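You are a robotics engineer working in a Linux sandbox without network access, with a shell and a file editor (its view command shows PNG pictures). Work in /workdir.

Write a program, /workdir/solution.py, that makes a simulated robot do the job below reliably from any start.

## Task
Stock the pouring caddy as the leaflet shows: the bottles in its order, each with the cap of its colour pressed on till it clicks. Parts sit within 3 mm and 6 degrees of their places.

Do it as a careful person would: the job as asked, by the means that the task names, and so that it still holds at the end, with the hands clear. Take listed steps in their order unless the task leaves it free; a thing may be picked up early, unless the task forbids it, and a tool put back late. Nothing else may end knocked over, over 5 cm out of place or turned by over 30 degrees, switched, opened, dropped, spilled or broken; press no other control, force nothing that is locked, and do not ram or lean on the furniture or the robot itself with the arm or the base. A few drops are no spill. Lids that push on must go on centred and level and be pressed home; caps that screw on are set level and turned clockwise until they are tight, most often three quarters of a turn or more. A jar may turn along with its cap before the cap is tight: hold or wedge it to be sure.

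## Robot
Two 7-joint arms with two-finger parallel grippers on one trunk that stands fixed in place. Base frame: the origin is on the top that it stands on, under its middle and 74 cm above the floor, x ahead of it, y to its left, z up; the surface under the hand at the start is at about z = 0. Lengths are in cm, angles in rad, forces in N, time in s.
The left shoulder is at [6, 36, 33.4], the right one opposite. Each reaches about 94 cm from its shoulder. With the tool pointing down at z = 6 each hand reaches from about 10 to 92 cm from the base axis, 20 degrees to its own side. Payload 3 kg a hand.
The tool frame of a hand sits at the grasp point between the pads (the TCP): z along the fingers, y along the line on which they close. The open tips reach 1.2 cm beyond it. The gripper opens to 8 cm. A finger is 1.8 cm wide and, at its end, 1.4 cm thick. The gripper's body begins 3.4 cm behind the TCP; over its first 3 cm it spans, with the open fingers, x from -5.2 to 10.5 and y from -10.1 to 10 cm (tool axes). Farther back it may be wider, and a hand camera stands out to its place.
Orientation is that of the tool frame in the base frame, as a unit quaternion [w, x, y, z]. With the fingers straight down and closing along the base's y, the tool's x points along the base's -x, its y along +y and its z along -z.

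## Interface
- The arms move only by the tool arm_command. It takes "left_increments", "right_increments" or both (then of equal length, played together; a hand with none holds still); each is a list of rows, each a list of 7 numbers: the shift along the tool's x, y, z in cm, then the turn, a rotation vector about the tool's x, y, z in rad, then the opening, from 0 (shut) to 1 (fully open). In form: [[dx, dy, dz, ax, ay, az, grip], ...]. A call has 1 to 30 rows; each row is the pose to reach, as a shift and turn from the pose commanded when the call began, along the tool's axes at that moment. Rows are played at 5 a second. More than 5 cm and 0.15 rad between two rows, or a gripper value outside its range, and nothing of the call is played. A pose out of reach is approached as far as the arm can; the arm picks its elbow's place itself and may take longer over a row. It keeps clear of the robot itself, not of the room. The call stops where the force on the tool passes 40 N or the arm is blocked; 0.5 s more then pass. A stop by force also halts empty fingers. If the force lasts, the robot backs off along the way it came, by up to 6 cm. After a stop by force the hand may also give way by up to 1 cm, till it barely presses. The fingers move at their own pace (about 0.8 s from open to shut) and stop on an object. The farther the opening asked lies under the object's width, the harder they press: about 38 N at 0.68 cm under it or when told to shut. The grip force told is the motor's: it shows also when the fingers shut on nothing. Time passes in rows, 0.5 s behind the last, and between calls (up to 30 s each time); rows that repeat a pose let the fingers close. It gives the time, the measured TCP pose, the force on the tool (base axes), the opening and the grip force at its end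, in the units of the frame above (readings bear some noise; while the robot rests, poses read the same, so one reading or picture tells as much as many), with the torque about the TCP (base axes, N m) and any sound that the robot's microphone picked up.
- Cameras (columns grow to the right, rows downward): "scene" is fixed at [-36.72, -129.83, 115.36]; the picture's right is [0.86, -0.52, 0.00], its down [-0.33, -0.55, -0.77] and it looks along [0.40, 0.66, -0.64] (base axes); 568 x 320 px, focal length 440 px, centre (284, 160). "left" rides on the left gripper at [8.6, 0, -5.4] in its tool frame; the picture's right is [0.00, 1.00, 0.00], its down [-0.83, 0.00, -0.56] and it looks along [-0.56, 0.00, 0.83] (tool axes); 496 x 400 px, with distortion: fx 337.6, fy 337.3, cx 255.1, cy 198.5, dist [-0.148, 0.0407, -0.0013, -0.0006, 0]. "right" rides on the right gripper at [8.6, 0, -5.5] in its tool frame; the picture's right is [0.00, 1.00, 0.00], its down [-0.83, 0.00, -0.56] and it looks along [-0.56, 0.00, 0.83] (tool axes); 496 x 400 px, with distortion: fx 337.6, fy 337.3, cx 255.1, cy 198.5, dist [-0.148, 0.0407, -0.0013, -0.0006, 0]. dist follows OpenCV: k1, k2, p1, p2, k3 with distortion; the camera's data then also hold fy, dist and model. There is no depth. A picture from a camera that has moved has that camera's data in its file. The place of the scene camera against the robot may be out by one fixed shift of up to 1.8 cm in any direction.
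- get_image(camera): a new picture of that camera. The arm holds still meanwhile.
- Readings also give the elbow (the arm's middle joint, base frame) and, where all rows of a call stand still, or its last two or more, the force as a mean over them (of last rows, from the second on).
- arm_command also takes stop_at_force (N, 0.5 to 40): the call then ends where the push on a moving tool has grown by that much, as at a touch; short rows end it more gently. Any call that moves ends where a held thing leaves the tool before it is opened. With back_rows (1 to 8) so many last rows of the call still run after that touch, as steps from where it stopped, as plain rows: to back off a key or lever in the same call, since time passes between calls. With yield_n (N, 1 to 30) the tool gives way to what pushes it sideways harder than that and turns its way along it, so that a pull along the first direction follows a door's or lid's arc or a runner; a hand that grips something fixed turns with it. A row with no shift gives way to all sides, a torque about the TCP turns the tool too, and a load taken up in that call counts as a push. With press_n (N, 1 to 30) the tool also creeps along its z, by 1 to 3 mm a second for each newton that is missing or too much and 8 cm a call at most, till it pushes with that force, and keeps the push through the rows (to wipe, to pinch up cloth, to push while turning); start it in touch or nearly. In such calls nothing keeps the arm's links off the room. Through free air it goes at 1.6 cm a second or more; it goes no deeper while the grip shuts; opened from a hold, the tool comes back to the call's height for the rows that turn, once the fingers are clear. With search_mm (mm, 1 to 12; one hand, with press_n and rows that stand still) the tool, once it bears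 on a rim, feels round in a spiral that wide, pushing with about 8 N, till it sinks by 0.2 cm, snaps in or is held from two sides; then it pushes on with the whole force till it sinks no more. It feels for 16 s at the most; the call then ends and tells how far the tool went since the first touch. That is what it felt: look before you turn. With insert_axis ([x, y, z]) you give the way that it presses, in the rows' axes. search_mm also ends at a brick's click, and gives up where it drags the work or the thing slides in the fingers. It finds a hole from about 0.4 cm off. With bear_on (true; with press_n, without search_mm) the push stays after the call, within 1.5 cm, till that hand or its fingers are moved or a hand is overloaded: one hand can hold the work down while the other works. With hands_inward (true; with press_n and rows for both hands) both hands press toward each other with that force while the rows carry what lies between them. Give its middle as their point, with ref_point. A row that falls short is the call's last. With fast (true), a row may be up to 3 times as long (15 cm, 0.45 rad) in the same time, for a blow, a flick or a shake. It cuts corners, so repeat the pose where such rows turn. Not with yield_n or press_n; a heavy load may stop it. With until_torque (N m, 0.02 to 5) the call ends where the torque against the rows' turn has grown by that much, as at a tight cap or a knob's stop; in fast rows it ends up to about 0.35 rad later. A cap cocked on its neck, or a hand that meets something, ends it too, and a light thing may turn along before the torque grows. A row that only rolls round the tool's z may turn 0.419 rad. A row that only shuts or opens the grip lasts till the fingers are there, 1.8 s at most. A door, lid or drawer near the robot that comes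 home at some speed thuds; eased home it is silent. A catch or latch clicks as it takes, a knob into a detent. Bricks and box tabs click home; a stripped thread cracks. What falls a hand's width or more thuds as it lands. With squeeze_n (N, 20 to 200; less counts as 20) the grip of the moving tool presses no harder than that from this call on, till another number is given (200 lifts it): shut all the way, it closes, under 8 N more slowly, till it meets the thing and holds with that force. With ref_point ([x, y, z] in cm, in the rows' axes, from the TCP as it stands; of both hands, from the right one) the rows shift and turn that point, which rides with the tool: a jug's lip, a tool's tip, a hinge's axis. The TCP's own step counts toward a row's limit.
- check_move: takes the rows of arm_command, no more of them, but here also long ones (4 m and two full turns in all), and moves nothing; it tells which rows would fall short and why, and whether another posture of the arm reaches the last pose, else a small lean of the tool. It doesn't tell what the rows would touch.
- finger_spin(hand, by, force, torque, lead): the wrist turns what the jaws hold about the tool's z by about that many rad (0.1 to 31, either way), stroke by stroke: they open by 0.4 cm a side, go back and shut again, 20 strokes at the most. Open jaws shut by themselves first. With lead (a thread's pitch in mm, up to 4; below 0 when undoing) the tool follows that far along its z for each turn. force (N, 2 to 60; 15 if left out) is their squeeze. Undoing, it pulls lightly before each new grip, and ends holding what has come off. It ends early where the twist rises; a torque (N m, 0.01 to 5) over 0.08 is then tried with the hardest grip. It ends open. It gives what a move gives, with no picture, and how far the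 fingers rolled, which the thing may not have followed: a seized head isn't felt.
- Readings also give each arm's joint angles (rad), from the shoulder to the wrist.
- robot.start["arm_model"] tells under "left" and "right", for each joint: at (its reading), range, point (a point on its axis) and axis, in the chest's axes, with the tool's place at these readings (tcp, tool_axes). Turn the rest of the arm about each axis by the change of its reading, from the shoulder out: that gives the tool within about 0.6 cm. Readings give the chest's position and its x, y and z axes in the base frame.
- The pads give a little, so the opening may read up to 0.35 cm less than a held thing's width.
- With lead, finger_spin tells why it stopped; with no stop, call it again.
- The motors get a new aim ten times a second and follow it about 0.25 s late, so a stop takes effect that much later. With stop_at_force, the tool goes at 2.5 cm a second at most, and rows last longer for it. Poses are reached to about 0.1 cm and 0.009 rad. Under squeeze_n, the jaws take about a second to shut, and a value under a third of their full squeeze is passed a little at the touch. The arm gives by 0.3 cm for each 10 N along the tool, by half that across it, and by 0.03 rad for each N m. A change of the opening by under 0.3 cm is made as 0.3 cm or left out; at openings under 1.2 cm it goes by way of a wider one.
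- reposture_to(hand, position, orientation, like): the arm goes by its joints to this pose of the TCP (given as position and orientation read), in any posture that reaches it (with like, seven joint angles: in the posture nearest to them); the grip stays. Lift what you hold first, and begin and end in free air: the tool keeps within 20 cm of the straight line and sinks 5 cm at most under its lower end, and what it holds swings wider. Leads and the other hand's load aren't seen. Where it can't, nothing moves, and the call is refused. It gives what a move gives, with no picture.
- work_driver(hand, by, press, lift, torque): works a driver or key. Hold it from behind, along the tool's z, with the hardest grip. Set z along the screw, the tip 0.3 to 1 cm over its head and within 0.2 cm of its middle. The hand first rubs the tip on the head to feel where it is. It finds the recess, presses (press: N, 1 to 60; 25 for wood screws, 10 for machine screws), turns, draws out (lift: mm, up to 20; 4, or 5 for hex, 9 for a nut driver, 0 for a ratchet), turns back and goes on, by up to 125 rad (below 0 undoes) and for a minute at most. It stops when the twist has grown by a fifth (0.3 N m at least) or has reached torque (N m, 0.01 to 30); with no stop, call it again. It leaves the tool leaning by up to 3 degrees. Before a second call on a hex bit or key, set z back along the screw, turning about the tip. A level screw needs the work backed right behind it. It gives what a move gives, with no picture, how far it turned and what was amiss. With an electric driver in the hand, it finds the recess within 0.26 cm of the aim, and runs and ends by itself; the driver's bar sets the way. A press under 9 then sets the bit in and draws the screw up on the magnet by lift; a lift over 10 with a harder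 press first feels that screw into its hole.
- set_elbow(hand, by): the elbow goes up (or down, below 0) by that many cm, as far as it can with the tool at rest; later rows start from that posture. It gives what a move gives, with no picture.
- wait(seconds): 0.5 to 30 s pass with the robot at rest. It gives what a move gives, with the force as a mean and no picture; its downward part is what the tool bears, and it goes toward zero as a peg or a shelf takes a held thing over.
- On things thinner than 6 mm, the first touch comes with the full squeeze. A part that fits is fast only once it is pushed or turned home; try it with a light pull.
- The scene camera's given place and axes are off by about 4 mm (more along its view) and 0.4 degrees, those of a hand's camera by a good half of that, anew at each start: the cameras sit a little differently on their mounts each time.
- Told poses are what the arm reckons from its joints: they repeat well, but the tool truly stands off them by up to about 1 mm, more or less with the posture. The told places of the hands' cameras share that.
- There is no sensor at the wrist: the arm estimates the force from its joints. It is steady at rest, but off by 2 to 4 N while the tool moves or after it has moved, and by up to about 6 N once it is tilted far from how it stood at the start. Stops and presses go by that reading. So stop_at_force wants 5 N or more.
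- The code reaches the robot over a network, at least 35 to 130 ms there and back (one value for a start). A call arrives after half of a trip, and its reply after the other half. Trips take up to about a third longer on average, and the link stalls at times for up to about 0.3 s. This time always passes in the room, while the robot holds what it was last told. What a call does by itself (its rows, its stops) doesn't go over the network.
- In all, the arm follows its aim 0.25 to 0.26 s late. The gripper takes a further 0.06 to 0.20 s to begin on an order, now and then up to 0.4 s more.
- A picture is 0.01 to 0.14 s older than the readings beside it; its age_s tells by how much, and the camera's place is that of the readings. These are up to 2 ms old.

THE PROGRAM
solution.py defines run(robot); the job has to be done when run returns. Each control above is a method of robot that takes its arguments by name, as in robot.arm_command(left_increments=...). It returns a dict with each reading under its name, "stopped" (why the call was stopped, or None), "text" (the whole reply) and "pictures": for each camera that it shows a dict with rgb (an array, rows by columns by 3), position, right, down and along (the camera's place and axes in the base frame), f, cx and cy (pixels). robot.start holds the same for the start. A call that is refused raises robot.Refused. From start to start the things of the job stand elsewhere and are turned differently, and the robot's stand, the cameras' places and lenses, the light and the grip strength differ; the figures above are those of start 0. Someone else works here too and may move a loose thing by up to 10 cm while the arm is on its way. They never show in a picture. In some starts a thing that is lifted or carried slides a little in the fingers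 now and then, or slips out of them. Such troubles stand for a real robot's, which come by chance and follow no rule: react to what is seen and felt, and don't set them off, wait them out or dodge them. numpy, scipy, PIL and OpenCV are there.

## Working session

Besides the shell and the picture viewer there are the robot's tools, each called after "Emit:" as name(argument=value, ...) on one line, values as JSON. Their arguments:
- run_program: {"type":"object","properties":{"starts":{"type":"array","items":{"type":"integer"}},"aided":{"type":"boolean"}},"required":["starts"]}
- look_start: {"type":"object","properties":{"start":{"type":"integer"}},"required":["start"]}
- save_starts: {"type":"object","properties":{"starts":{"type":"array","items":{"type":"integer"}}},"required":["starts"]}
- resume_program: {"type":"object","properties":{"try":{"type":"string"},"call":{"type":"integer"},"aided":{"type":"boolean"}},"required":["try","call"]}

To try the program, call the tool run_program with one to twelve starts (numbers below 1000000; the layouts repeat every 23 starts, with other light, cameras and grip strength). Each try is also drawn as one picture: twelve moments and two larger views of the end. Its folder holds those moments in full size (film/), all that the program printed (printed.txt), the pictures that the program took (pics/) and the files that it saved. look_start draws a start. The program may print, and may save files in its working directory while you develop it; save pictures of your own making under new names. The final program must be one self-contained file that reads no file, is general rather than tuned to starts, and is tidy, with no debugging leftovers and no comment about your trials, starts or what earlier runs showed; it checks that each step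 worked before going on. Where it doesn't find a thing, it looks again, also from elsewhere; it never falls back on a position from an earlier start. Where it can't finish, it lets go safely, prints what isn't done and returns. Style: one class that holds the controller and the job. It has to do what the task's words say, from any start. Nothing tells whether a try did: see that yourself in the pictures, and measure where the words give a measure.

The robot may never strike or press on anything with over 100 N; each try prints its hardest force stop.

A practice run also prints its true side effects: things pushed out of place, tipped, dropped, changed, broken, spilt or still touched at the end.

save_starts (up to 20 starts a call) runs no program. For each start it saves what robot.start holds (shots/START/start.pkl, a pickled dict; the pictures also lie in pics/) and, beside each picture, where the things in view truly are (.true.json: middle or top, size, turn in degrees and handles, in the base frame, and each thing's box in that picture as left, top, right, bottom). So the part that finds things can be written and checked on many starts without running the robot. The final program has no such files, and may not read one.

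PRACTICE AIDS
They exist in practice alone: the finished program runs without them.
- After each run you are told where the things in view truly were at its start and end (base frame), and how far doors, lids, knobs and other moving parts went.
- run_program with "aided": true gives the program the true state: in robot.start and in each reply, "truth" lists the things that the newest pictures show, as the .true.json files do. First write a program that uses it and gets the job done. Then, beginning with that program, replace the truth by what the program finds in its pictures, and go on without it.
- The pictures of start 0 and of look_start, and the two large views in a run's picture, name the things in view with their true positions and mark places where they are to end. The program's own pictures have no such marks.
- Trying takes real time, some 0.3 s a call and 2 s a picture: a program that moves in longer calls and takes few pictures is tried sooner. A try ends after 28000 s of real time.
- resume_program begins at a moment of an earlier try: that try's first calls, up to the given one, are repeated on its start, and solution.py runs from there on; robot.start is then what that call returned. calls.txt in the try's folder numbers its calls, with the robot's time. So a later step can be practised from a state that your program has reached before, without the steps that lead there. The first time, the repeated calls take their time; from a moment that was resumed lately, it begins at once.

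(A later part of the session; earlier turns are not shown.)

```bash
cd /workdir; cat src/60_seeing.py
```

```text
    # ---- seeing

    def calibrate(self, hand, data):
        """Measures how the camera sits on its hand, from where it shows the open pads."""
        self.pad_views[hand].append(Picture(data, hand, np.eye(4), CAMERA, []))
        found = fit(Thing(PADS, "black", np.eye(4)), self.pad_views[hand], [], (0.14, 0.14, 0.3, 0.0015, 0.0015, 0.0015), CAMERA)
        if found.score > 0.5:
            self.mount[hand][:] = inverse(found.pose) @ CAMERA

    def picture(self, hand):
        self.call("wait", seconds=0.5)
        data = self.robot.get_image(camera=hand)["pictures"][hand]
        if self.read(hand, "finger_gap") > FULL_GAP - 0.05 and len(self.pad_views[hand]) < 5:
            self.calibrate(hand, data)
        arms = arm_solids(OTHER[hand], self.posture(OTHER[hand]), -3.4) + arm_solids(hand, self.posture(hand))[:12]
        fingers = [solid for side in HANDS for solid in finger_solids(self.tool(side), self.read(side, "finger_gap"))]
        picture = Picture(data, hand, self.tool(hand), self.mount[hand], TRUNK + arms + fingers, self.wood[hand])
        picture.balance(self.solids())
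        self.wood[hand] = picture.wood
        return picture

    def look(self, points, distance, slants, headings=around(12), without=(), earlier=(), hands=None):
        """A picture from the place that shows most of the points, away from where the earlier ones were taken."""
        eyes = np.array([shift(*points.mean(0)) @ turn("z", angle) @ turn("y", -slant) @ shift(z=distance)
                         for slant in slants for angle in headings]) @ DOWN @ turn("z", np.pi / 2)
        tools, solids = eyes @ inverse(CAMERA), self.solids(*without)
        shown = np.array([replace(self.pad_views["left"][0], tool=tool, robot=TRUNK + finger_solids(tool, FULL_GAP))
                         .shows(points, solids).mean() for tool in tools])
        view_costs = 8 * (1 - shown) + sum(4 * np.exp(-3 * norm(eyes[:, :3, 3] - old.eye) / distance) for old in earlier)
        for _ in range(4):
            options = []
            for hand in hands or ([self.load.hand] if self.load else HANDS):
                postures, index = solve_postures(hand, tools, 33)
                park = self.posture(OTHER[hand]) if self.carries(OTHER[hand]) else self.parks(OTHER[hand])[0]
                costs, scene = self.effort(hand, postures, park) + view_costs[index], self.scene(hand, park, CRUISE - 1.5)
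                for batch in np.array_split(np.argsort(costs), len(costs) // 150 + 1) if len(costs) else ():
                    free = batch[arm_room(hand, postures[batch], self.spheres(hand), *scene) > 1.5]
                    if len(free):
                        options.append((costs[free[0]], hand, postures[free[0]], park))
                        break
            if options:
                _, hand, posture, park = min(options)
                with suppress(Setback):
                    self.travel(hand, posture, park)
                    return self.picture(hand)
        raise Setback("no place to look from")

    def overview(self, places, distance, slants=(0, 0.25, 0.5), earlier=()):
        """Pictures of the table around each of the places that can be looked at."""
        pictures = []
        for place in places:
            points = table_grid(np.subtract(place, 0.4 * distance), np.add(place, 0.45 * distance), 0.1 * distance).reshape(-1, 3)
            with suppress(Setback):
                pictures.append(self.look(points, distance, slants, earlier=earlier))
                pictures[-1].robot += self.held().solids if self.load else []
        return pictures

    def look_round(self, place, distance, earlier=()):
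        """Pictures of the table around a place from above and from two sides, other than the earlier ones."""
        pictures = []
        for slants in ((0, 0.25, 0.4), (0.5, 0.7), (0.5, 0.7)):
            pictures += self.overview([place], distance, slants, [*earlier, *pictures])
        return pictures

    def move(self, thing, pose):
        """Notes a thing's pose, or with None that it is lost or lifted; what is in or on it goes along."""
        old, thing.pose = thing.pose, pose
        if old is not None:
            self.last_seen[thing] = carry(old, [thing.shape.middle])[0]
        for rider in self.things:
            if rider.base is thing and pose is not None and rider in self.done:
                self.move(rider, rider.goal)
            elif rider.base is thing and rider.pose is not None:
                self.move(rider, None if pose is None else pose @ inverse(old) @ rider.pose)

    def note(self, thing, sighting, base=None):
        """Takes a sighting for true if it is clear enough, and tells if it is; less will do in a seat, and for a caddy with things in it."""
        share = 0.4 if thing in self.done else 0.7 if base and base is thing.host else 0.6 if thing is self.caddy and self.done else 1
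        is_clear = sighting.score > share * thing.shape.sure
        if is_clear:
            self.move(thing, sighting.pose)
            thing.base = base
        return is_clear

    def alike(self, thing):
        """The solids of what has the same colour as the thing."""
        others = [other for other in self.things if other.colour != thing.colour or other is thing]
        return self.solids(*others) + (TRUNK if thing.colour in MUTED else [])

    def sight_resting(self, thing, pictures, grid):
        """The best sighting of a thing in its usual rest somewhere on the grid, and the best one elsewhere."""
        solids = self.solids(thing)
        poses = likely_poses(thing, thing.shape.rests[0], pictures, grid, solids, solids + TRUNK, 4)
        if thing is self.caddy:  # Seen in part, it also matches the picture one well further on.
            poses = [pose @ shift(x) for pose in poses[:4] for x in (0, -PITCH, PITCH)]
        for reach in (0.7, 0.3):
            sightings = [sight(replace(thing, pose=pose), pictures, solids, sliding(replace(thing, pose=pose), reach)) for pose in poses]
            poses = [sighting.pose for sighting in sightings]
        best = best_of(sightings)
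        return best, best_of(rival for rival in sightings if norm((rival.pose - best.pose)[:3, 3]) > 3)

    def spot(self, thing, pictures, grid):
        """Searches the pictures for a thing in its usual rest; tells if it is clearly there."""
        best, _ = self.sight_resting(thing, pictures, grid)
        if best.score:
            self.last_seen[thing] = best.pose[:3, 3]
        return self.note(thing, best)

    def spot_stock(self, pictures, grid):
        """Finds the loose stock: first what is least mistakable, since a thing that is known is not taken for another."""
        def doubt(thing):
            best, rival = self.sight_resting(thing, pictures, grid)
            return thing.shape is CAP, (rival.score - best.score) / thing.shape.sure

        for thing in sorted((thing for thing in self.stock if thing.shape not in PLATES), key=doubt):
            self.spot(thing, pictures, grid)

    def spot_leaflet(self, pictures, grid):
        """Finds the leaflet's stand by the strip of table that its foot covers."""
        covered = 1 - 2 * colour_map(pictures, "wood", grid, 0, self.solids())
        poses = best_footprints(covered, grid, LEAFLET.points, np.linspace(-0.3, 0.3, 31), 1)
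        self.leaflet.pose = poses[0] if poses else None

    def spot_rack(self, pictures, grid):
        """Finds the rack, which hardly stands out from the table, together with what stands in it."""
        plates = (thing for thing in self.stock if thing.shape in PLATES)
        slots = {thing: slot for thing, slot in zip(plates, RACK_SLOTS) if thing.base is self.rack or thing not in self.last_seen}
        inmates = [replace(thing, pose=slot) for thing, slot in slots.items()]
        parts = [part._replace(points=carry(inmate.pose, part.points)) for inmate in inmates for part in inmate.shape.parts]
        whole = replace(RACK, parts=RACK.parts + parts, solids=RACK.solids + [solid for inmate in inmates for solid in inmate.solids])
        solids, sightings = self.solids(self.rack, *slots), []
        for inmate in inmates[:1]:
            for pose in likely_poses(inmate, shift(z=0.5), pictures, grid, solids, (), 3):
                pose = fit(replace(inmate, pose=pose), pictures, solids, (0.4, 0.4, 0, 0, 0, 0.15)).pose
                guesses = [pose @ flip @ inverse(twin.pose) for flip in inmate.shape.turns for twin in inmates if twin.shape is inmate.shape]
                sightings += [fit(Thing(whole, "teal", guess), pictures, solids, (0.3, 0.3, 0, 0, 0, 0.06)) for guess in guesses]
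        if self.note(self.rack, best_of(sightings)):
            for thing, slot in slots.items():
                thing.pose, thing.base = self.rack.pose @ slot, self.rack

    def survey(self):
        """Finds the caddy, then the leaflet, the stock and the bounds of the room."""
        pictures = []
        for place in itertools.product((27, 40, 15), (12, -15, 42, -42)):
            pictures += self.overview([place], 48)
            if pictures and self.spot(self.caddy, pictures, table_grid((0, -70), (60, 80))):
                break
        else:
            raise Setback("the caddy was not found")
        y = self.caddy.middle[1]
        self.grid = table_grid((-6, y - 70), (80, y + 70))
        places = [(x, y + side) for side, rows in zip((42, 14, -14, -42), itertools.cycle(((18, 50), (50, 18)))) for x in rows]
        pictures += self.overview(places, 46)
        self.spot(self.caddy, pictures, self.grid)
        near = self.grid[20:-25, 40:-30]
        self.spot_leaflet(pictures, table_grid((36, y - 40), (64, y + 40)))
        self.spot_rack(pictures, near)
        self.spot_stock(pictures, near)
        self.find_lost(self.caddy)
        self.free, room = chart_table(pictures, self.grid, self.solids())
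        self.room_solids = room + (UNSEEN_ROOM[1:2] if self.leaflet.pose is None else [])

    def refit_caddy(self, pictures):
        if self.caddy.pose is not None:
            self.note(self.caddy, sight(self.caddy, pictures, self.solids(self.caddy), sliding(self.caddy, 0.3)))

    def find(self, thing):
        """Looks for a lost thing: around where it was last, then all over the table, from ever new sides."""
        y, last = self.grid[..., 1].mean(), self.last_seen.get(thing)
        places = [] if last is None else [(last[:2], 36), (last[:2], 28)]
        pictures = []
        for place, distance in places + [((x, y + side), 38) for side in (0, 34, -34) for x in (52, 20)]:
            pictures += self.look_round(place, distance, pictures)
            if pictures:
                self.locate(thing, pictures[-6:], table_grid(np.subtract(place, 24), np.add(place, 24)))
            if thing.pose is not None:
                if last is not None and norm(thing.middle - last) < 0.5:
                    self.faint.add(thing)
                if thing.shape.mouth:
                    self.unfaced.add(thing)
                self.given_up.discard(thing)
                return
        self.missed[thing].clear()
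        self.given_up.add(thing)
        raise Setback(f"the {thing} was not found")

    def locate(self, thing, pictures, grid):
        """Notes where the pictures show a lost thing: in its seat, in the rack, or anyhow and anywhere on the grid."""
        if thing is self.caddy:
            self.spot(thing, pictures, self.grid)
        elif thing is self.rack or thing.shape in PLATES and thing not in self.last_seen:
            self.spot_rack(pictures, self.grid)
        else:
            self.refit_caddy(pictures)
            seated, racked = self.sight_seated(thing, pictures), self.sight_racked(thing, pictures)
            best = clearest(best_of((seated, racked)), sight_fallen(thing, pictures, grid, self.solids(), self.alike(thing), self.missed[thing]))
            if best is seated or best is racked:
                self.note(thing, best, thing.host if best is seated else self.rack)
            elif self.note(thing, best) and self.caddy.pose is not None:
                is_sunk = (np.abs(carry(inverse(self.caddy.pose) @ best.pose, thing.shape.skin)) < CADDY.parts[0].points.max(0) - 0.5).all(1).any()
                thing.base = self.caddy if is_sunk and abs(best.pose[2, 2]) > 0.95 else None

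    def find_lost(self, due):
        """Finds what has got lost, since it may be in the way; only the thing that is due must be found."""
        for thing in self.things:
            if thing.pose is None and thing is not self.leaflet and not (self.load and self.load.thing is thing):
                if thing in (due, self.caddy):
                    self.find(thing)
                elif thing not in self.done | self.given_up:
                    with suppress(Setback):
                        self.find(thing)

    def sight_racked(self, thing, pictures):
        """The best sighting of the thing in a free slot of the rack."""
        slots = self.rack.pose @ RACK_SLOTS if self.rack.pose is not None and thing.shape in PLATES else ()
        taken = [other.pose[:3, 3] for other in self.stock if other.base is self.rack and other.pose is not None]
        return best_of(self.resight(replace(thing, pose=slot, base=self.rack), pictures, self.solids())
                       for slot in slots if all(norm(slot[:3, 3] - foot) > 2 for foot in taken))

    def sight_seated(self, thing, pictures):
        """The best sighting of the thing in its seat or stuck on its way in."""
        def at(height, aside, along):
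            spread = aside, aside, along, aside / 4, aside / 4, 0.02 * (thing.shape.spins < ROUND)
            return sight(replace(thing, pose=shift(z=height) @ thing.goal), pictures, self.solids(thing), spread)

        if not self.is_ready(thing):
            return best_of(())
        return clearest(best_of(at(0, aside, 0.05) for aside in (0.06, 0.12)), *(at(share * thing.shape.entry, 0.12, 0.4) for share in (0.5, 1)))

    def resight(self, thing, pictures, solids, doubt=1):
        """Looks for a thing close to where it is taken to be: leaning in the rack, slid on a level surface, or askew."""
        if thing.base is self.rack:
            return sight(thing, pictures, solids, doubt * np.array((0.08, 0.04, 0.04, 0.025, 0.012, 0.01)), thing.pose, TRUST)
        if thing.is_level:
            return sight(thing, pictures, solids, sliding(thing, 0.3 * doubt), trust=TRUST)
        askew, level = sight(thing, pictures, solids, *tumbling(thing, 0.15 * doubt), TRUST), laid_down(thing.shape, thing.pose)
        if thing.base or apart(thing.shape, thing.pose, level) > 1:
            return askew
        return clearest(self.resight(replace(thing, pose=level), pictures, solids, doubt), askew)

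    def review(self, picture, wanted):
        """Refits the wanted thing and the loose ones in a picture, and notices those that are gone from their places."""
        lost = []
        for thing in self.things:
            if thing.pose is None or thing is self.leaflet or thing.base and thing is not wanted:
                continue
            solids = self.solids(thing) + (self.held().solids if self.load else [])
            shown = picture.shows(thing.probes, solids)
            least = 0.7 if thing is not wanted else 0.05 if thing is self.caddy else 0.3
            if shown.mean() > least and norm(picture.eye - thing.middle) < 40:
                found = self.resight(thing, [picture], solids)
                if thing is wanted and found.score < thing.shape.sure:
                    found = clearest(found, self.resight(thing, [picture], solids, 3))
                is_bare = likeness(picture.tones(thing.probes[shown]), "wood").mean() > 0.6
                if found.score > 0.5 * thing.shape.sure:
                    self.move(thing, found.pose)
                elif shown.mean() > 0.7 and thing.base in (None, self.rack) and thing not in self.faint and (thing is wanted or is_bare):
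                    lost.append(thing)
        for thing in lost:
            self.move(thing, None)
        if lost:
            raise Setback(f"the {lost[0]} is no longer where it was")

    def face(self, thing):
        """Finds out on which side a hollow thing has its mouth, by looking at the sides that may have it."""
        shape, pictures = thing.shape, []
        twins = shift(*shape.middle) @ turn("y", around(shape.mouth.twins)) @ shift(*-shape.middle)
        evidence, headings = np.zeros(len(twins)), around(24)
        for _ in range(5):
            doubtful = twins[evidence > evidence.max() - 0.1]
            outwards = unit(carry(thing.pose @ doubtful, shape.mouth.rim).mean(1) - thing.middle)
            is_facing = ((turn("z", headings) @ turn("y", -0.7))[:, :3, 2] @ outwards.T).max(1) > 0.5
            if len(doubtful) == 1 or not is_facing.any():
                break
            try:
                pictures.append(self.look(thing.probes, 27, (0.6, 0.75), headings[is_facing], [thing], pictures))
            except Setback:
                return
            self.review(pictures[-1], thing)
            evidence += [openness(pictures[-1], replace(thing, pose=thing.pose @ twin), self.solids(thing)) for twin in twins]
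        thing.pose = thing.pose @ twins[np.argmax(evidence)]
        self.unfaced.discard(thing)
```

```bash
cd /workdir; cat src/70_handling.py
```

```text
    # ---- planning picks and places

    def obstacles(self, thing):
        """What a hand at the thing must keep clear of, the arms aside."""
        return Solids(TRUNK + [zone._replace(pad=BERTH - 0.2) for zone in FOOT_ZONES] + self.room_solids + self.solids(thing))

    def reach(self, hand, grip, thing, poses, costs=(0.0,), head_on=False):
        """The cheapest way to hold the thing by that grip in one of the poses: from straight above, or head on along the fingers."""
        poses = (np.array(poses)[:, None] @ thing.shape.turns).reshape(-1, 4, 4)
        tools = poses @ grip.pose
        costs = np.repeat(costs, len(thing.shape.turns)) + grip.cost + 3 * np.abs(tools[:, 2, 1]) + self.rng.uniform(0, 0.7 * self.setbacks)
        lifts = -tools[:, :3, 2] if head_on else np.tile(UP, (len(tools), 1))
        usable = np.flatnonzero(is_over_table(tools, grip))
        if not len(usable):
            return None
        fingers, scene = np.vstack([finger_spheres(opening_for(grip)), finger_spheres(grip.width)]), self.obstacles(thing)
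        for part, least, wanted in ((HAND_SPHERES, 0.25, 0.8), (fingers, 0.05, 0.3)):
            centres = np.hstack([carry(tools[usable], part[:, :3]) + run * lifts[usable, None] for run in np.linspace(0, thing.shape.clearing, 3)])
            gaps = scene.room(centres, np.tile(part[:, 3], 3))
            costs[usable] += 3 * np.exp(-np.maximum(gaps, 0) / wanted)
            usable = usable[gaps > least]
            if not len(usable):
                return None
        postures, index = solve_postures(hand, tools[usable], 41)
        is_near_other, options = norm((poses[0] - ARM_FOOT[OTHER[hand]])[:2, 3]) < 36, []
        for park in self.parks(OTHER[hand]):
            if len(postures) and (is_near_other or not options):
                totals = costs[usable[index]] + self.effort(hand, postures, park)
                order = np.argsort(totals)
                best = np.r_[order[:300], order[300::len(order) // 400 + 1]]
                chosen = usable[index[best]]
                options += filter(None, [self.descent(hand, grip, thing, park, postures[best], poses[chosen], lifts[chosen], totals[best])])
        return cheapest(options)

    def descent(self, hand, grip, thing, park, postures, poses, lifts, costs):
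        """Of the postures that hold the thing in the poses, the cheapest to which the arm can come down."""
        scene, spheres = self.scene(hand, park, 0, thing), hand_spheres(opening_for(grip))
        gaps = arm_room(hand, postures, spheres[:7], *scene)
        if gaps.max() <= 0:
            return None
        postures, poses, lifts, costs = (values[gaps > 0] for values in (postures, poses, lifts, costs + 2 * np.exp(-np.maximum(gaps, 0) / 1.5)))
        loaded, tools = with_load(spheres, thing, grip), poses @ grip.pose
        full = CRUISE - (carry(tools[0], loaded[:, :3])[:, 2] - loaded[:, 3]).min()
        runs = np.linspace(0, max(full, 7), 13)[:, None, None]
        beyond = np.maximum(runs - thing.shape.clearing, 0)
        is_beyond = beyond.ravel() > 0
        outward = unit((tools - ARM_FOOT[hand])[:, :3, 3] * (1, 1, 0))
        for extra, slant in enumerate((0 * outward, -tools[:, :3, 2] * (1, 1, 0), outward, 2 * outward - 0.5 * UP, np.eye(3)[0] + 0 * outward)):
            paths, counts = follow(hand, postures, shifts((runs - beyond) * lifts + beyond * (UP + slant)) @ tools)
            totals, found = costs + 0.15 * (len(runs) - counts), []
            hopeful = [option for option in np.argsort(totals) if counts[option] > 4]
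            for option in hopeful[:8] + hopeful[8::6]:
                if found and totals[option] > min(found)[0]:
                    break
                path, steps = paths[option, :counts[option]], slice(counts[option])
                gaps = np.where(is_beyond[steps], arm_room(hand, path, loaded, *scene), arm_room(hand, path, spheres, *scene))
                to_thing = arm_room(hand, path, spheres, Solids(replace(thing, pose=poses[option]).solids))
                is_open = np.cumprod((gaps > np.linspace(-0.2, 0.8, 13)[steps]) & (to_thing > -0.1)) > 0
                tops = np.flatnonzero(is_open & is_beyond[steps] & (np.minimum(gaps, to_thing) > 1.5))
                if len(tops) and is_open[4]:
                    sums = costs[option] + 0.15 * (len(runs) - 1 - tops) + np.maximum.accumulate(self.aversion(hand, path, park))[tops]
                    found.append((sums.min(), option, tops[np.argmin(sums)]))
            if found:
                cost, option, top = min(found)
                return Reach(cost + min(extra, 1), hand, grip, poses[option], paths[option, top], park, lifts[option])
        return None

    def snatches(self, cap, width):
        """Ways to get a cap out of a corner with a loose grip, whichever way it lies: random tries, of which the roomiest breed.

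        In a wide grip the cap may lie nearer to one finger, which then sweeps it to the middle.
        """
        low, high = np.array([(0, -1.1, -1.4, 1.4 - width / 2, 0.5), (2 * np.pi, 1.1, 1.4, width / 2 - 1.4, 0.85)])
        grip = Grip(shift(z=1.8) @ DOWN, width, 4 + 0.4 * width, True)
        spheres, scene = hand_spheres(opening_for(grip)), self.obstacles(cap)
        spheres, tries = np.vstack([spheres, spheres - (0, 0, CAP.clearing, 0)]), self.rng.uniform(low, high, (2000, 5))
        for count in (80, 60, 0):
            tools = shift(*cap.middle) @ turn("z", tries[:, 0]) @ shifts(tries[:, 2:]) @ turn("y", tries[:, 1]) @ DOWN
            gaps = scene.room(carry(tools, spheres[:, :3]), spheres[:, 3]) - 9 * ~is_over_table(tools, grip)
            order = np.argsort(0.1 * tries[:, 2] ** 2 - np.minimum(gaps, 0.5) + self.rng.uniform(0, 0.1, len(gaps)))
            chosen = tries[order[:240]]
            tries = np.clip(tries[order[:count]].repeat(12, 0) + 0.04 * (high - low) * self.rng.normal(size=(12 * count, 5)), low, high)
        poses, costs = tools[order[:240]] @ inverse(grip.pose), 3 * chosen[:, 2] ** 2 + 0.3 * np.abs(chosen[:, 3]) + 3 * (chosen[:, 4] - 0.5)
        picks, stand_in = [], replace(cap, shape=replace(CAP, spins=1))
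        for hand, part in itertools.product(HANDS, (0, 1)):
            if pick := self.reach(hand, grip, stand_in, poses[part::2], costs[part::2], True):
                tool = pick.pose @ grip.pose
                swept = shift(*tool[:3, 1] * (tool[:3, 1] @ (tool[:3, 3] - cap.middle))) @ cap.pose
                picks.append(pick._replace(pose=swept, grip=grip._replace(pose=inverse(swept) @ tool)))
        return picks

    def reach_seat(self, hand, grip, thing):
        """Like reach, for the thing's seat; what slides in far may be let go above it."""
        if grip.loose or not self.is_ready(thing):
            return None
        drops = np.arange(0, thing.shape.drop + 0.1, 0.5)
        return self.reach(hand, grip, thing, [shift(z=drop) @ thing.goal for drop in drops], drops)

    def free_places(self, thing, avoid=()):
        """Places on the table where the thing can be put down, the roomy ones near the caddy first."""
        clearance = CELL * ndimage.distance_transform_edt(np.pad(self.free, 1))[1:-1:10, 1:-1:10].ravel()
        places = self.grid[::10, ::10].reshape(-1, 3)
        around_it = Solids(self.solids(thing) + TRUNK + FOOT_ZONES + [drum(14, 0, 5, shift(*place)) for place in avoid])
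        clearance = np.minimum(clearance, around_it.room(places[:, None] + UP, np.array([7.0])) + 7)
        order = np.argsort(0.5 * norm(places - self.grid.mean((0, 1))) - 4 * clearance + np.abs(places[:, 0] - 35))
        chosen = []
        for place in places[order][clearance[order] > min(thing.shape.radius, 4) + 2]:
            if all(norm(place - other) > 9 for other in chosen):
                chosen.append(place)
        return chosen[:10]

    def reach_stopover(self, hand, grip, thing, avoid=()):
        """A way to put the thing down: best so that it can be seated from there, else as near to its usual rest as may be."""
        finishers, options = self.finishers(thing), []
        rank = thing.shape.best_rest(grip)
        for place in self.free_places(thing, avoid):
            for rest in thing.shape.rests[rank:max(rank + 1, 2)]:
                for angle in around(1 if thing.shape.spins == ROUND and abs(rest[2, 2]) > 0.9 else 8):
                    pose = shift(*place) @ turn("z", angle) @ rest
                    if put := self.reach(hand, grip, thing, [pose, shift(z=0.3) @ pose], (0, 3)):
                        takes = filter(None, (self.reach(*finisher, thing, [pose], head_on=True) for finisher in finishers))
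                        options.append(put._replace(cost=put.cost + min((take.cost for take in takes), default=30 + rest[2, 2] ** 2)))
            if sum(option.cost < 30 or rank or not finishers for option in options) > 2:
                break
        return cheapest(options)

    def finishers(self, thing):
        """The hands and the usual grips with which the thing can be seated."""
        return [(hand, grip) for hand in HANDS for grip in thing.shape.grips if self.reach_seat(hand, grip, thing)]

    def plan_pick(self, thing, avoid=()):
        """The best way to take the thing: so that it can be seated at once, else, or to clear some places, for a stopover."""
        picks = []
        for choice in (thing.shape.grips, thing.shape.spare_grips):
            direct = []
            for grip, hand in itertools.product(sorted(choice, key=lambda grip: grip.cost), HANDS):
                if direct and 2 * grip.cost + 2 > min(direct)[0]:
                    break
                if norm(((thing.pose @ grip.pose)[:3, 3] - thing.middle)[:2]) > thing.shape.lever:
                    continue
                if pick := self.reach(hand, grip, thing, [thing.pose], head_on=thing.base is None):
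                    picks.append(pick)
                    if put := not avoid and self.reach_seat(hand, grip, thing):
                        direct.append((pick.cost + put.cost, len(picks) - 1))
            if direct:
                return picks[min(direct)[1]]
            if any(pick.cost < 9 and not thing.shape.best_rest(pick.grip) for pick in picks):
                break
        else:
            for width in (2.8, 5.0, 7.1) if thing.shape is CAP else ():
                if width < 3 or min((pick.cost for pick in picks), default=99) > 16:
                    picks += self.snatches(thing, width)
        for pick in sorted(picks, key=lambda pick: pick.cost + 6 * thing.shape.best_rest(pick.grip))[:6]:
            if self.reach_stopover(pick.hand, pick.grip, thing, avoid):
                return pick
        return None

    def plan_drag(self, thing):
        """A way to set the shut fingers on a thing and a pull that takes it to where there is more room: the best of random tries."""
        grip, scene, own = Grip(DOWN, 0, 0), self.obstacles(thing), Solids(thing.solids)
        spheres, skin = hand_spheres(opening_for(grip)), carry(thing.pose, thing.shape.skin) + 0.4 * UP
        spins, tilts, ways, lengths = self.rng.uniform((0, -0.5, 0, 1), (2 * np.pi, 0.9, 2 * np.pi, 9), (3000, 4)).T
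        tools = shift(*thing.middle) @ turn("z", spins) @ turn("y", tilts) @ DOWN @ shift(z=-1.2)
        pulls, sunk = turn("z", ways)[:, :3, 0] * lengths[:, None], np.arange(len(tools))
        while len(sunk):
            tools[sunk, 2, 3] += 0.1
            sunk = sunk[own.room(carry(tools[sunk], spheres[:, :3]), spheres[:, 3]) < 0.25]
        costs = 2 * np.abs(tilts) - scene.room((thing.middle + pulls)[:, None] + UP, np.array([7.0])) + 0.1 * norm(thing.middle + pulls - self.grid.mean((0, 1)))
        usable, least = np.argsort(costs), min(scene.room(skin[None], np.zeros(1))[0], 0.2) - 0.05
        for share in (0, 0.15, 0.3, 0.5, 0.75, 1):
            runs = share * pulls[usable, None]
            usable = usable[(scene.room(skin + runs, np.zeros(1)) > least) & (scene.room(carry(tools[usable], spheres[:, :3]) + runs - 0.3 * UP, spheres[:, 3]) > 0)]
        fingertip = Thing(Shape("spot", [Part(np.zeros((1, 3)))], [drum(0, 0, 0)], spins=1), "")
        for index, hand in itertools.product(usable[:40], HANDS):
            if way := self.reach(hand, grip, fingertip, [tools[index] @ DOWN], head_on=False):
                start = tool_at(hand, way.posture)
                legs = [np.linspace(a, b, 8)[1:, None] for a, b in ((start, tools[index]), (tools[index], shift(*pulls[index]) @ tools[index]))]
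                path, count = follow(hand, way.posture[None], np.vstack(legs))
                if count == 14 and arm_room(hand, path[0], spheres[:7], *self.scene(hand, way.park, 0, thing)).min() > 0:
                    return way, pulls[index]
        raise Setback(f"neither hand can get at the {thing}")

    # ---- picking and placing

    def held(self):
        """The load, as it is now in the hand."""
        return replace(self.load.thing, pose=self.tool(self.load.hand) @ inverse(self.load.grip.pose))

    def settle(self, hand, goal, point, tolerance):
        """Nudges the tool until a point that rides with it is where it would be with the tool at the goal."""
        for _ in range(4):
            tool = self.tool(hand)
            miss = (carry(goal, [point]) - carry(tool, [point]))[0]
            if norm(miss * (1, 1, 0.4)) < tolerance:
                break
            self.glide(hand, shift(*0.8 * miss) @ tool)

    def check_load(self):
        thing, hand, grip = self.load
        if not (1.3 if grip.loose else max(grip.width - 0.5, 0.08)) < self.read(hand, "finger_gap") < grip.width + 0.3:
            self.last_seen[thing] = self.held().middle
            self.load = None
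            raise Setback(f"the {thing} is not in the fingers")

    def pick(self, thing, way):
        _, hand, grip, pose, posture, park, lift = way
        hold, clearing = inverse(thing.pose) @ pose @ grip.pose, thing.shape.clearing
        self.travel(hand, posture, park)
        self.review(self.picture(hand), thing)
        if norm((thing.pose @ hold - pose @ grip.pose)[:3, 3]) > 1.2:
            raise Setback(f"the {thing} has shifted")
        self.opening[hand] = opening_for(grip)
        self.come_down(hand, thing.pose @ hold, lift, clearing)
        self.review(self.picture(hand), thing)
        goal = thing.pose @ hold
        is_shallow = thing.shape in PLATES and grip.width > 1 and not thing.base
        above = shift(z=0.25 * is_shallow) @ goal
        self.approach(hand, shift(*(clearing - 0.5) * lift) @ above, above, stride=0.7, stop_at_force=7)
        self.settle(hand, above, np.zeros(3), 0.13)
        if is_shallow:
            self.glide(hand, shift(z=-0.25) @ goal, stride=0.06, stop_at_force=5)
        slack = inverse(goal) @ self.tool(hand)
        self.set_fingers(hand, 0, squeeze_n=thing.shape.squeeze)
        self.load = Load(thing, hand, grip._replace(pose=grip.pose @ shift(slack[0, 3], 0, slack[2, 3])))
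        self.missed[thing].append(thing.pose)
        self.move(thing, None)
        thing.base, self.misses = None, 0
        self.check_load()
        self.missed[thing].clear()
        self.rise(hand)
        self.check_load()

    def aim(self, host):
        """Looks at the load and at what it goes into, and corrects where both are taken to be."""
        thing, hand, grip = self.load
        picture = self.picture(hand)
        self.check_load()
        spin = 0.01 * (thing.shape.spins < ROUND)
        axes = shift(*picture.tool[:3, 3]) @ turn("z", heading(picture.tool[:3, 1]) - np.pi / 2)
        kept, slid, swung = (0.015, 0.015, 0.02, 0.008, 0.012, spin), (0.06, 0.03, 0.5, 0.01, 0.04, spin), (0.1, 0.02, 0.1, 0.008, 0.12, spin)
        found = clearest(*(sight(self.held(), [picture], self.solids(), spread, axes, TRUST) for spread in (kept, slid, swung)))
        if found.score > 0.4 * thing.shape.sure and not grip.loose:
            self.load = Load(thing, hand, grip._replace(pose=inverse(found.pose) @ picture.tool))
        self.review(picture, self.caddy)
        if host and host.base:
            spread = np.add(sliding(host, 0.04), (0, 0, 0.02, 0, 0, 0))
            self.move(host, fit(host, [picture], self.solids(host) + self.held().solids, spread).pose)

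    def check_grip(self):
        """Lets the other hand look how a plate has swung between the pads; its own hand sees it only edge on."""
        thing, hand, grip = self.load
        tool = self.tool(hand)
        headings = heading(tool[:3, 1]) + np.add.outer((0, np.pi), np.linspace(-0.7, 0.7, 5)).ravel()
        picture = self.look(self.held().probes, 30, (1.1, 1.25, 1.4), headings, hands=[OTHER[hand]])
        found = best_of(sight(self.held(), [picture], self.solids(), (0.2, 0.1, 0.3, 0, swing, 0), tool, TRUST) for swing in (0.05, 0.15))
        if found.score > thing.shape.sure:
            moved = six_of(inverse(tool) @ found.pose @ grip.pose) * (1, 0, 1, 0, 1, 0)
            self.load = Load(thing, hand, grip._replace(pose=grip.pose @ inverse(motion(moved))))

    def edge_in(self, rim):
        """Works a sharp-edged load over the rim, one corner first; where that meets the rim, it tries a little to the side.

        Tells if the arm had the room to cant the load.
        """
        thing, hand, grip = self.load
        corners, steps = (np.array(column) for column in zip(*thing.shape.ways_in))
        tools = rim @ steps @ grip.pose
        canted = follow(hand, np.tile(self.posture(hand), (len(tools), 1)), [tools[:, 1]] * 2)[0][:, -1]
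        gaps = np.minimum(arm_room(hand, canted, hand_spheres(grip.width), *self.scene(hand, self.posture(OTHER[hand]), 0)), 20 * limit_room(canted).min(1) - 1)
        gaps[follow(hand, canted, [tools[:, 1]])[1] == 0] = -9
        if gaps.max() < 0:
            return False
        merits = np.minimum(gaps, 1) - 0.1 * norm((corners - grip.pose[:3, 3])[:, :2]) + self.rng.uniform(0, 0.7 * self.misses, len(gaps))
        best = np.argmax(merits - 99 * (gaps < 0))
        aside = unit(np.cross(UP, rim[:3, :3] @ corners[best]))
        for count, offset in enumerate(self.rng.normal(0, 0.04 * min(self.misses, 3)) + np.array((0, 0.1, -0.1, 0.2, -0.2, 0.3, -0.3))):
            goal = shift(*offset * aside) @ tools[best, 0]
            self.approach(hand, shift(z=0.5 * bool(count)) @ self.tool(hand), goal, stride=0.7)
            self.settle(hand, goal, carry(inverse(grip.pose), [corners[best]])[0], 0.045)
            _, dipped, pressed, upright, centred = tools[best] @ inverse(tools[best, 0]) @ self.tool(hand)
            if not self.glide(hand, dipped, stride=0.2, stop_at_force=6) and (self.tool(hand) - dipped)[2, 3] < 0.125:
                self.glide(hand, pressed, stride=0.2, start=dipped)
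                if not self.glide(hand, upright, centred, stride=0.2, start=pressed, stop_at_force=12):
                    return True
                break
        raise Setback(f"the {thing} does not go in")

    def lower(self, pose, force):
        """Lowers the load to that pose or until it meets that force, and tells how far it stays off."""
        hand = self.load.hand
        self.glide(hand, shift(z=pose[2, 3] - self.held().pose[2, 3] - 0.1) @ self.tool(hand), stride=0.4, stop_at_force=force)
        self.check_load()
        off = (self.held().pose - pose)[:3, 3]
        return off[2] if norm(off[:2]) < 0.7 else np.inf

    def slide_in(self, pose, entry):
        """Lowers the load to that pose; where it meets a rim, it feels for the opening."""
        thing, hand, _ = self.load
        slack = np.clip(entry / 2, 0.4, 0.8)
        if (height := self.lower(pose, 7)) > slack:
            if height > entry - 0.6 > 0 and thing.shape not in PLATES:
                self.play(hand, np.zeros((2, 6)), press_n=8, search_mm=min(4 + 2 * self.misses, 9), insert_axis=(-self.tool(hand)[2, :3]).tolist())
                self.check_load()
            if self.lower(pose, 14) > (slack if entry else 1.4):
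                raise Setback(f"the {thing} does not go in")

    def press_on(self):
        """Presses the cap in the fingers down, ever harder, until it clicks."""
        cap, hand, _ = self.load
        for force in (22, 30, 37):
            if "snap" not in self.heard:
                self.glide(hand, shift(z=-1.8) @ self.tool(hand), stride=0.15, stop_at_force=force)
        if "snap" not in self.heard:
            raise Setback(f"the {cap} has not clicked")

    def place(self, put, host):
        """Brings the load down as planned, into the host or onto the table, and lets go."""
        thing, hand, grip = self.load
        local = inverse(host.pose) @ put.pose if host else put.pose
        entry = thing.shape.entry - (put.pose - thing.goal)[2, 3] if host else 0
        self.travel(hand, put.posture, put.park)
        for height in (thing.shape.clearing, entry + 0.35 if host else 1.5):
            self.aim(host)
            pose = host.pose @ local if host else local
            self.come_down(hand, pose @ self.load.grip.pose, UP, height)
        is_canted = host and thing.shape.corner and (self.misses != 2 or thing.shape in PLATES)
        if not (is_canted and self.edge_in(shift(z=entry) @ pose)):
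            self.settle(hand, shift(z=height) @ pose @ self.load.grip.pose, inverse(self.load.grip.pose)[:3, 3], 0.045 if host else 0.3)
        self.heard = ""
        self.slide_in(pose, entry)
        if host and thing.shape is CAP:
            self.press_on()
            self.done.add(thing)
        self.release(thing.goal if host else pose, host)
        if not host and (grip.loose or self.misses):
            self.move(thing, None)

    def release(self, pose, base):
        """Lets go of the load, which is in that pose, and takes the hand up."""
        thing, hand, grip = self.load
        self.set_fingers(hand, opening_for(grip))
        self.load, thing.base = None, base
        self.move(thing, pose)
        self.rise(hand)
        self.set_fingers(hand, FULL_GAP)

    def let_go(self):
        """Sets the load down as it is held: on a free place if the arm gets there, else where it is."""
        thing, hand, grip = self.load
        grounded = shift(z=-carry(self.held().pose, thing.shape.points)[:, 2].min()) @ self.held().pose
        centred = shift(*-self.held().middle[:2]) @ grounded
        poses = [shift(*place) @ turn("z", angle) @ centred for place in self.free_places(thing)[:4] for angle in around(4)]
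        with suppress(Setback):
            if put := poses and self.reach(hand, grip, thing, poses, np.zeros(len(poses))):
                self.travel(hand, put.posture, put.park)
                grounded = put.pose
        with suppress(Setback):
            self.come_down(hand, grounded @ grip.pose, UP, 0, stop_at_force=7)
        self.release(self.held().pose, None)
        self.move(thing, None)

    def drag(self, thing, way, pull):
        """Presses lightly on a thing with the shut fingers and pulls it along."""
        hand = way.hand
        self.travel(hand, way.posture, way.park)
        self.review(self.picture(hand), thing)
        self.opening[hand] = 0.0
        self.come_down(hand, way.pose @ way.grip.pose, UP, 0.5)
        self.glide(hand, shift(z=-1.3) @ self.tool(hand), stride=0.15, stop_at_force=5)
        pressed = shift(z=-0.2) @ self.tool(hand)
        self.glide(hand, pressed, shift(*pull) @ pressed, stride=0.7, stop_at_force=18)
        self.move(thing, shift(*(self.tool(hand) - pressed)[:3, 3]) @ thing.pose)
        self.move(thing, None)
        thing.base = None

    def blockers(self, thing):
        """The fewest of the nearest loose things without which the thing could be picked up, the farthest of them first."""
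        loose = [other for other in self.stock if other.pose is not None and other.base is None and other is not thing]
        near = sorted((other for other in loose if norm(other.middle - thing.middle) < 22), key=lambda other: norm(other.middle - thing.middle))
        poses, count = [other.pose for other in near], len(near)
        for other in near:
            other.pose = None
        while count and self.plan_pick(thing):
            count -= 1
            near[count].pose = poses[count]
        for other, pose in zip(near, poses):
            other.pose = pose
        return near[count::-1] if count < len(near) else []

    def take(self, thing):
        """Picks the thing up. If it is hemmed in, picks up what is in the way instead, or else drags it free."""
        if way := self.plan_pick(thing):
            return self.pick(thing, way)
        for other in self.blockers(thing):
            if way := self.plan_pick(other, [thing.middle]):
                return self.pick(other, way)
        self.drag(thing, *self.plan_drag(thing))
        raise Setback(f"the {thing} had to be dragged free")

    def deliver(self, due):
        """Seats the load if it is the thing that is due and the grip allows it, else puts it down on the table."""
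        if self.misses and self.load.thing.shape in PLATES:
            with suppress(Setback):
                self.check_grip()
        thing, hand, grip = self.load
        seat = thing is due and self.reach_seat(hand, grip, thing)
        avoid = [] if thing is due else [due.middle]
        is_balky = self.misses > (6 if thing.shape in PLATES else 2)
        if stopover := (not seat or is_balky or thing in self.unfaced) and self.reach_stopover(hand, grip, thing, avoid):
            self.place(stopover, None)
        elif seat:
            self.place(seat, thing.host)
        else:
            self.let_go()
            raise Setback(f"there was no good place for the {thing}")
```

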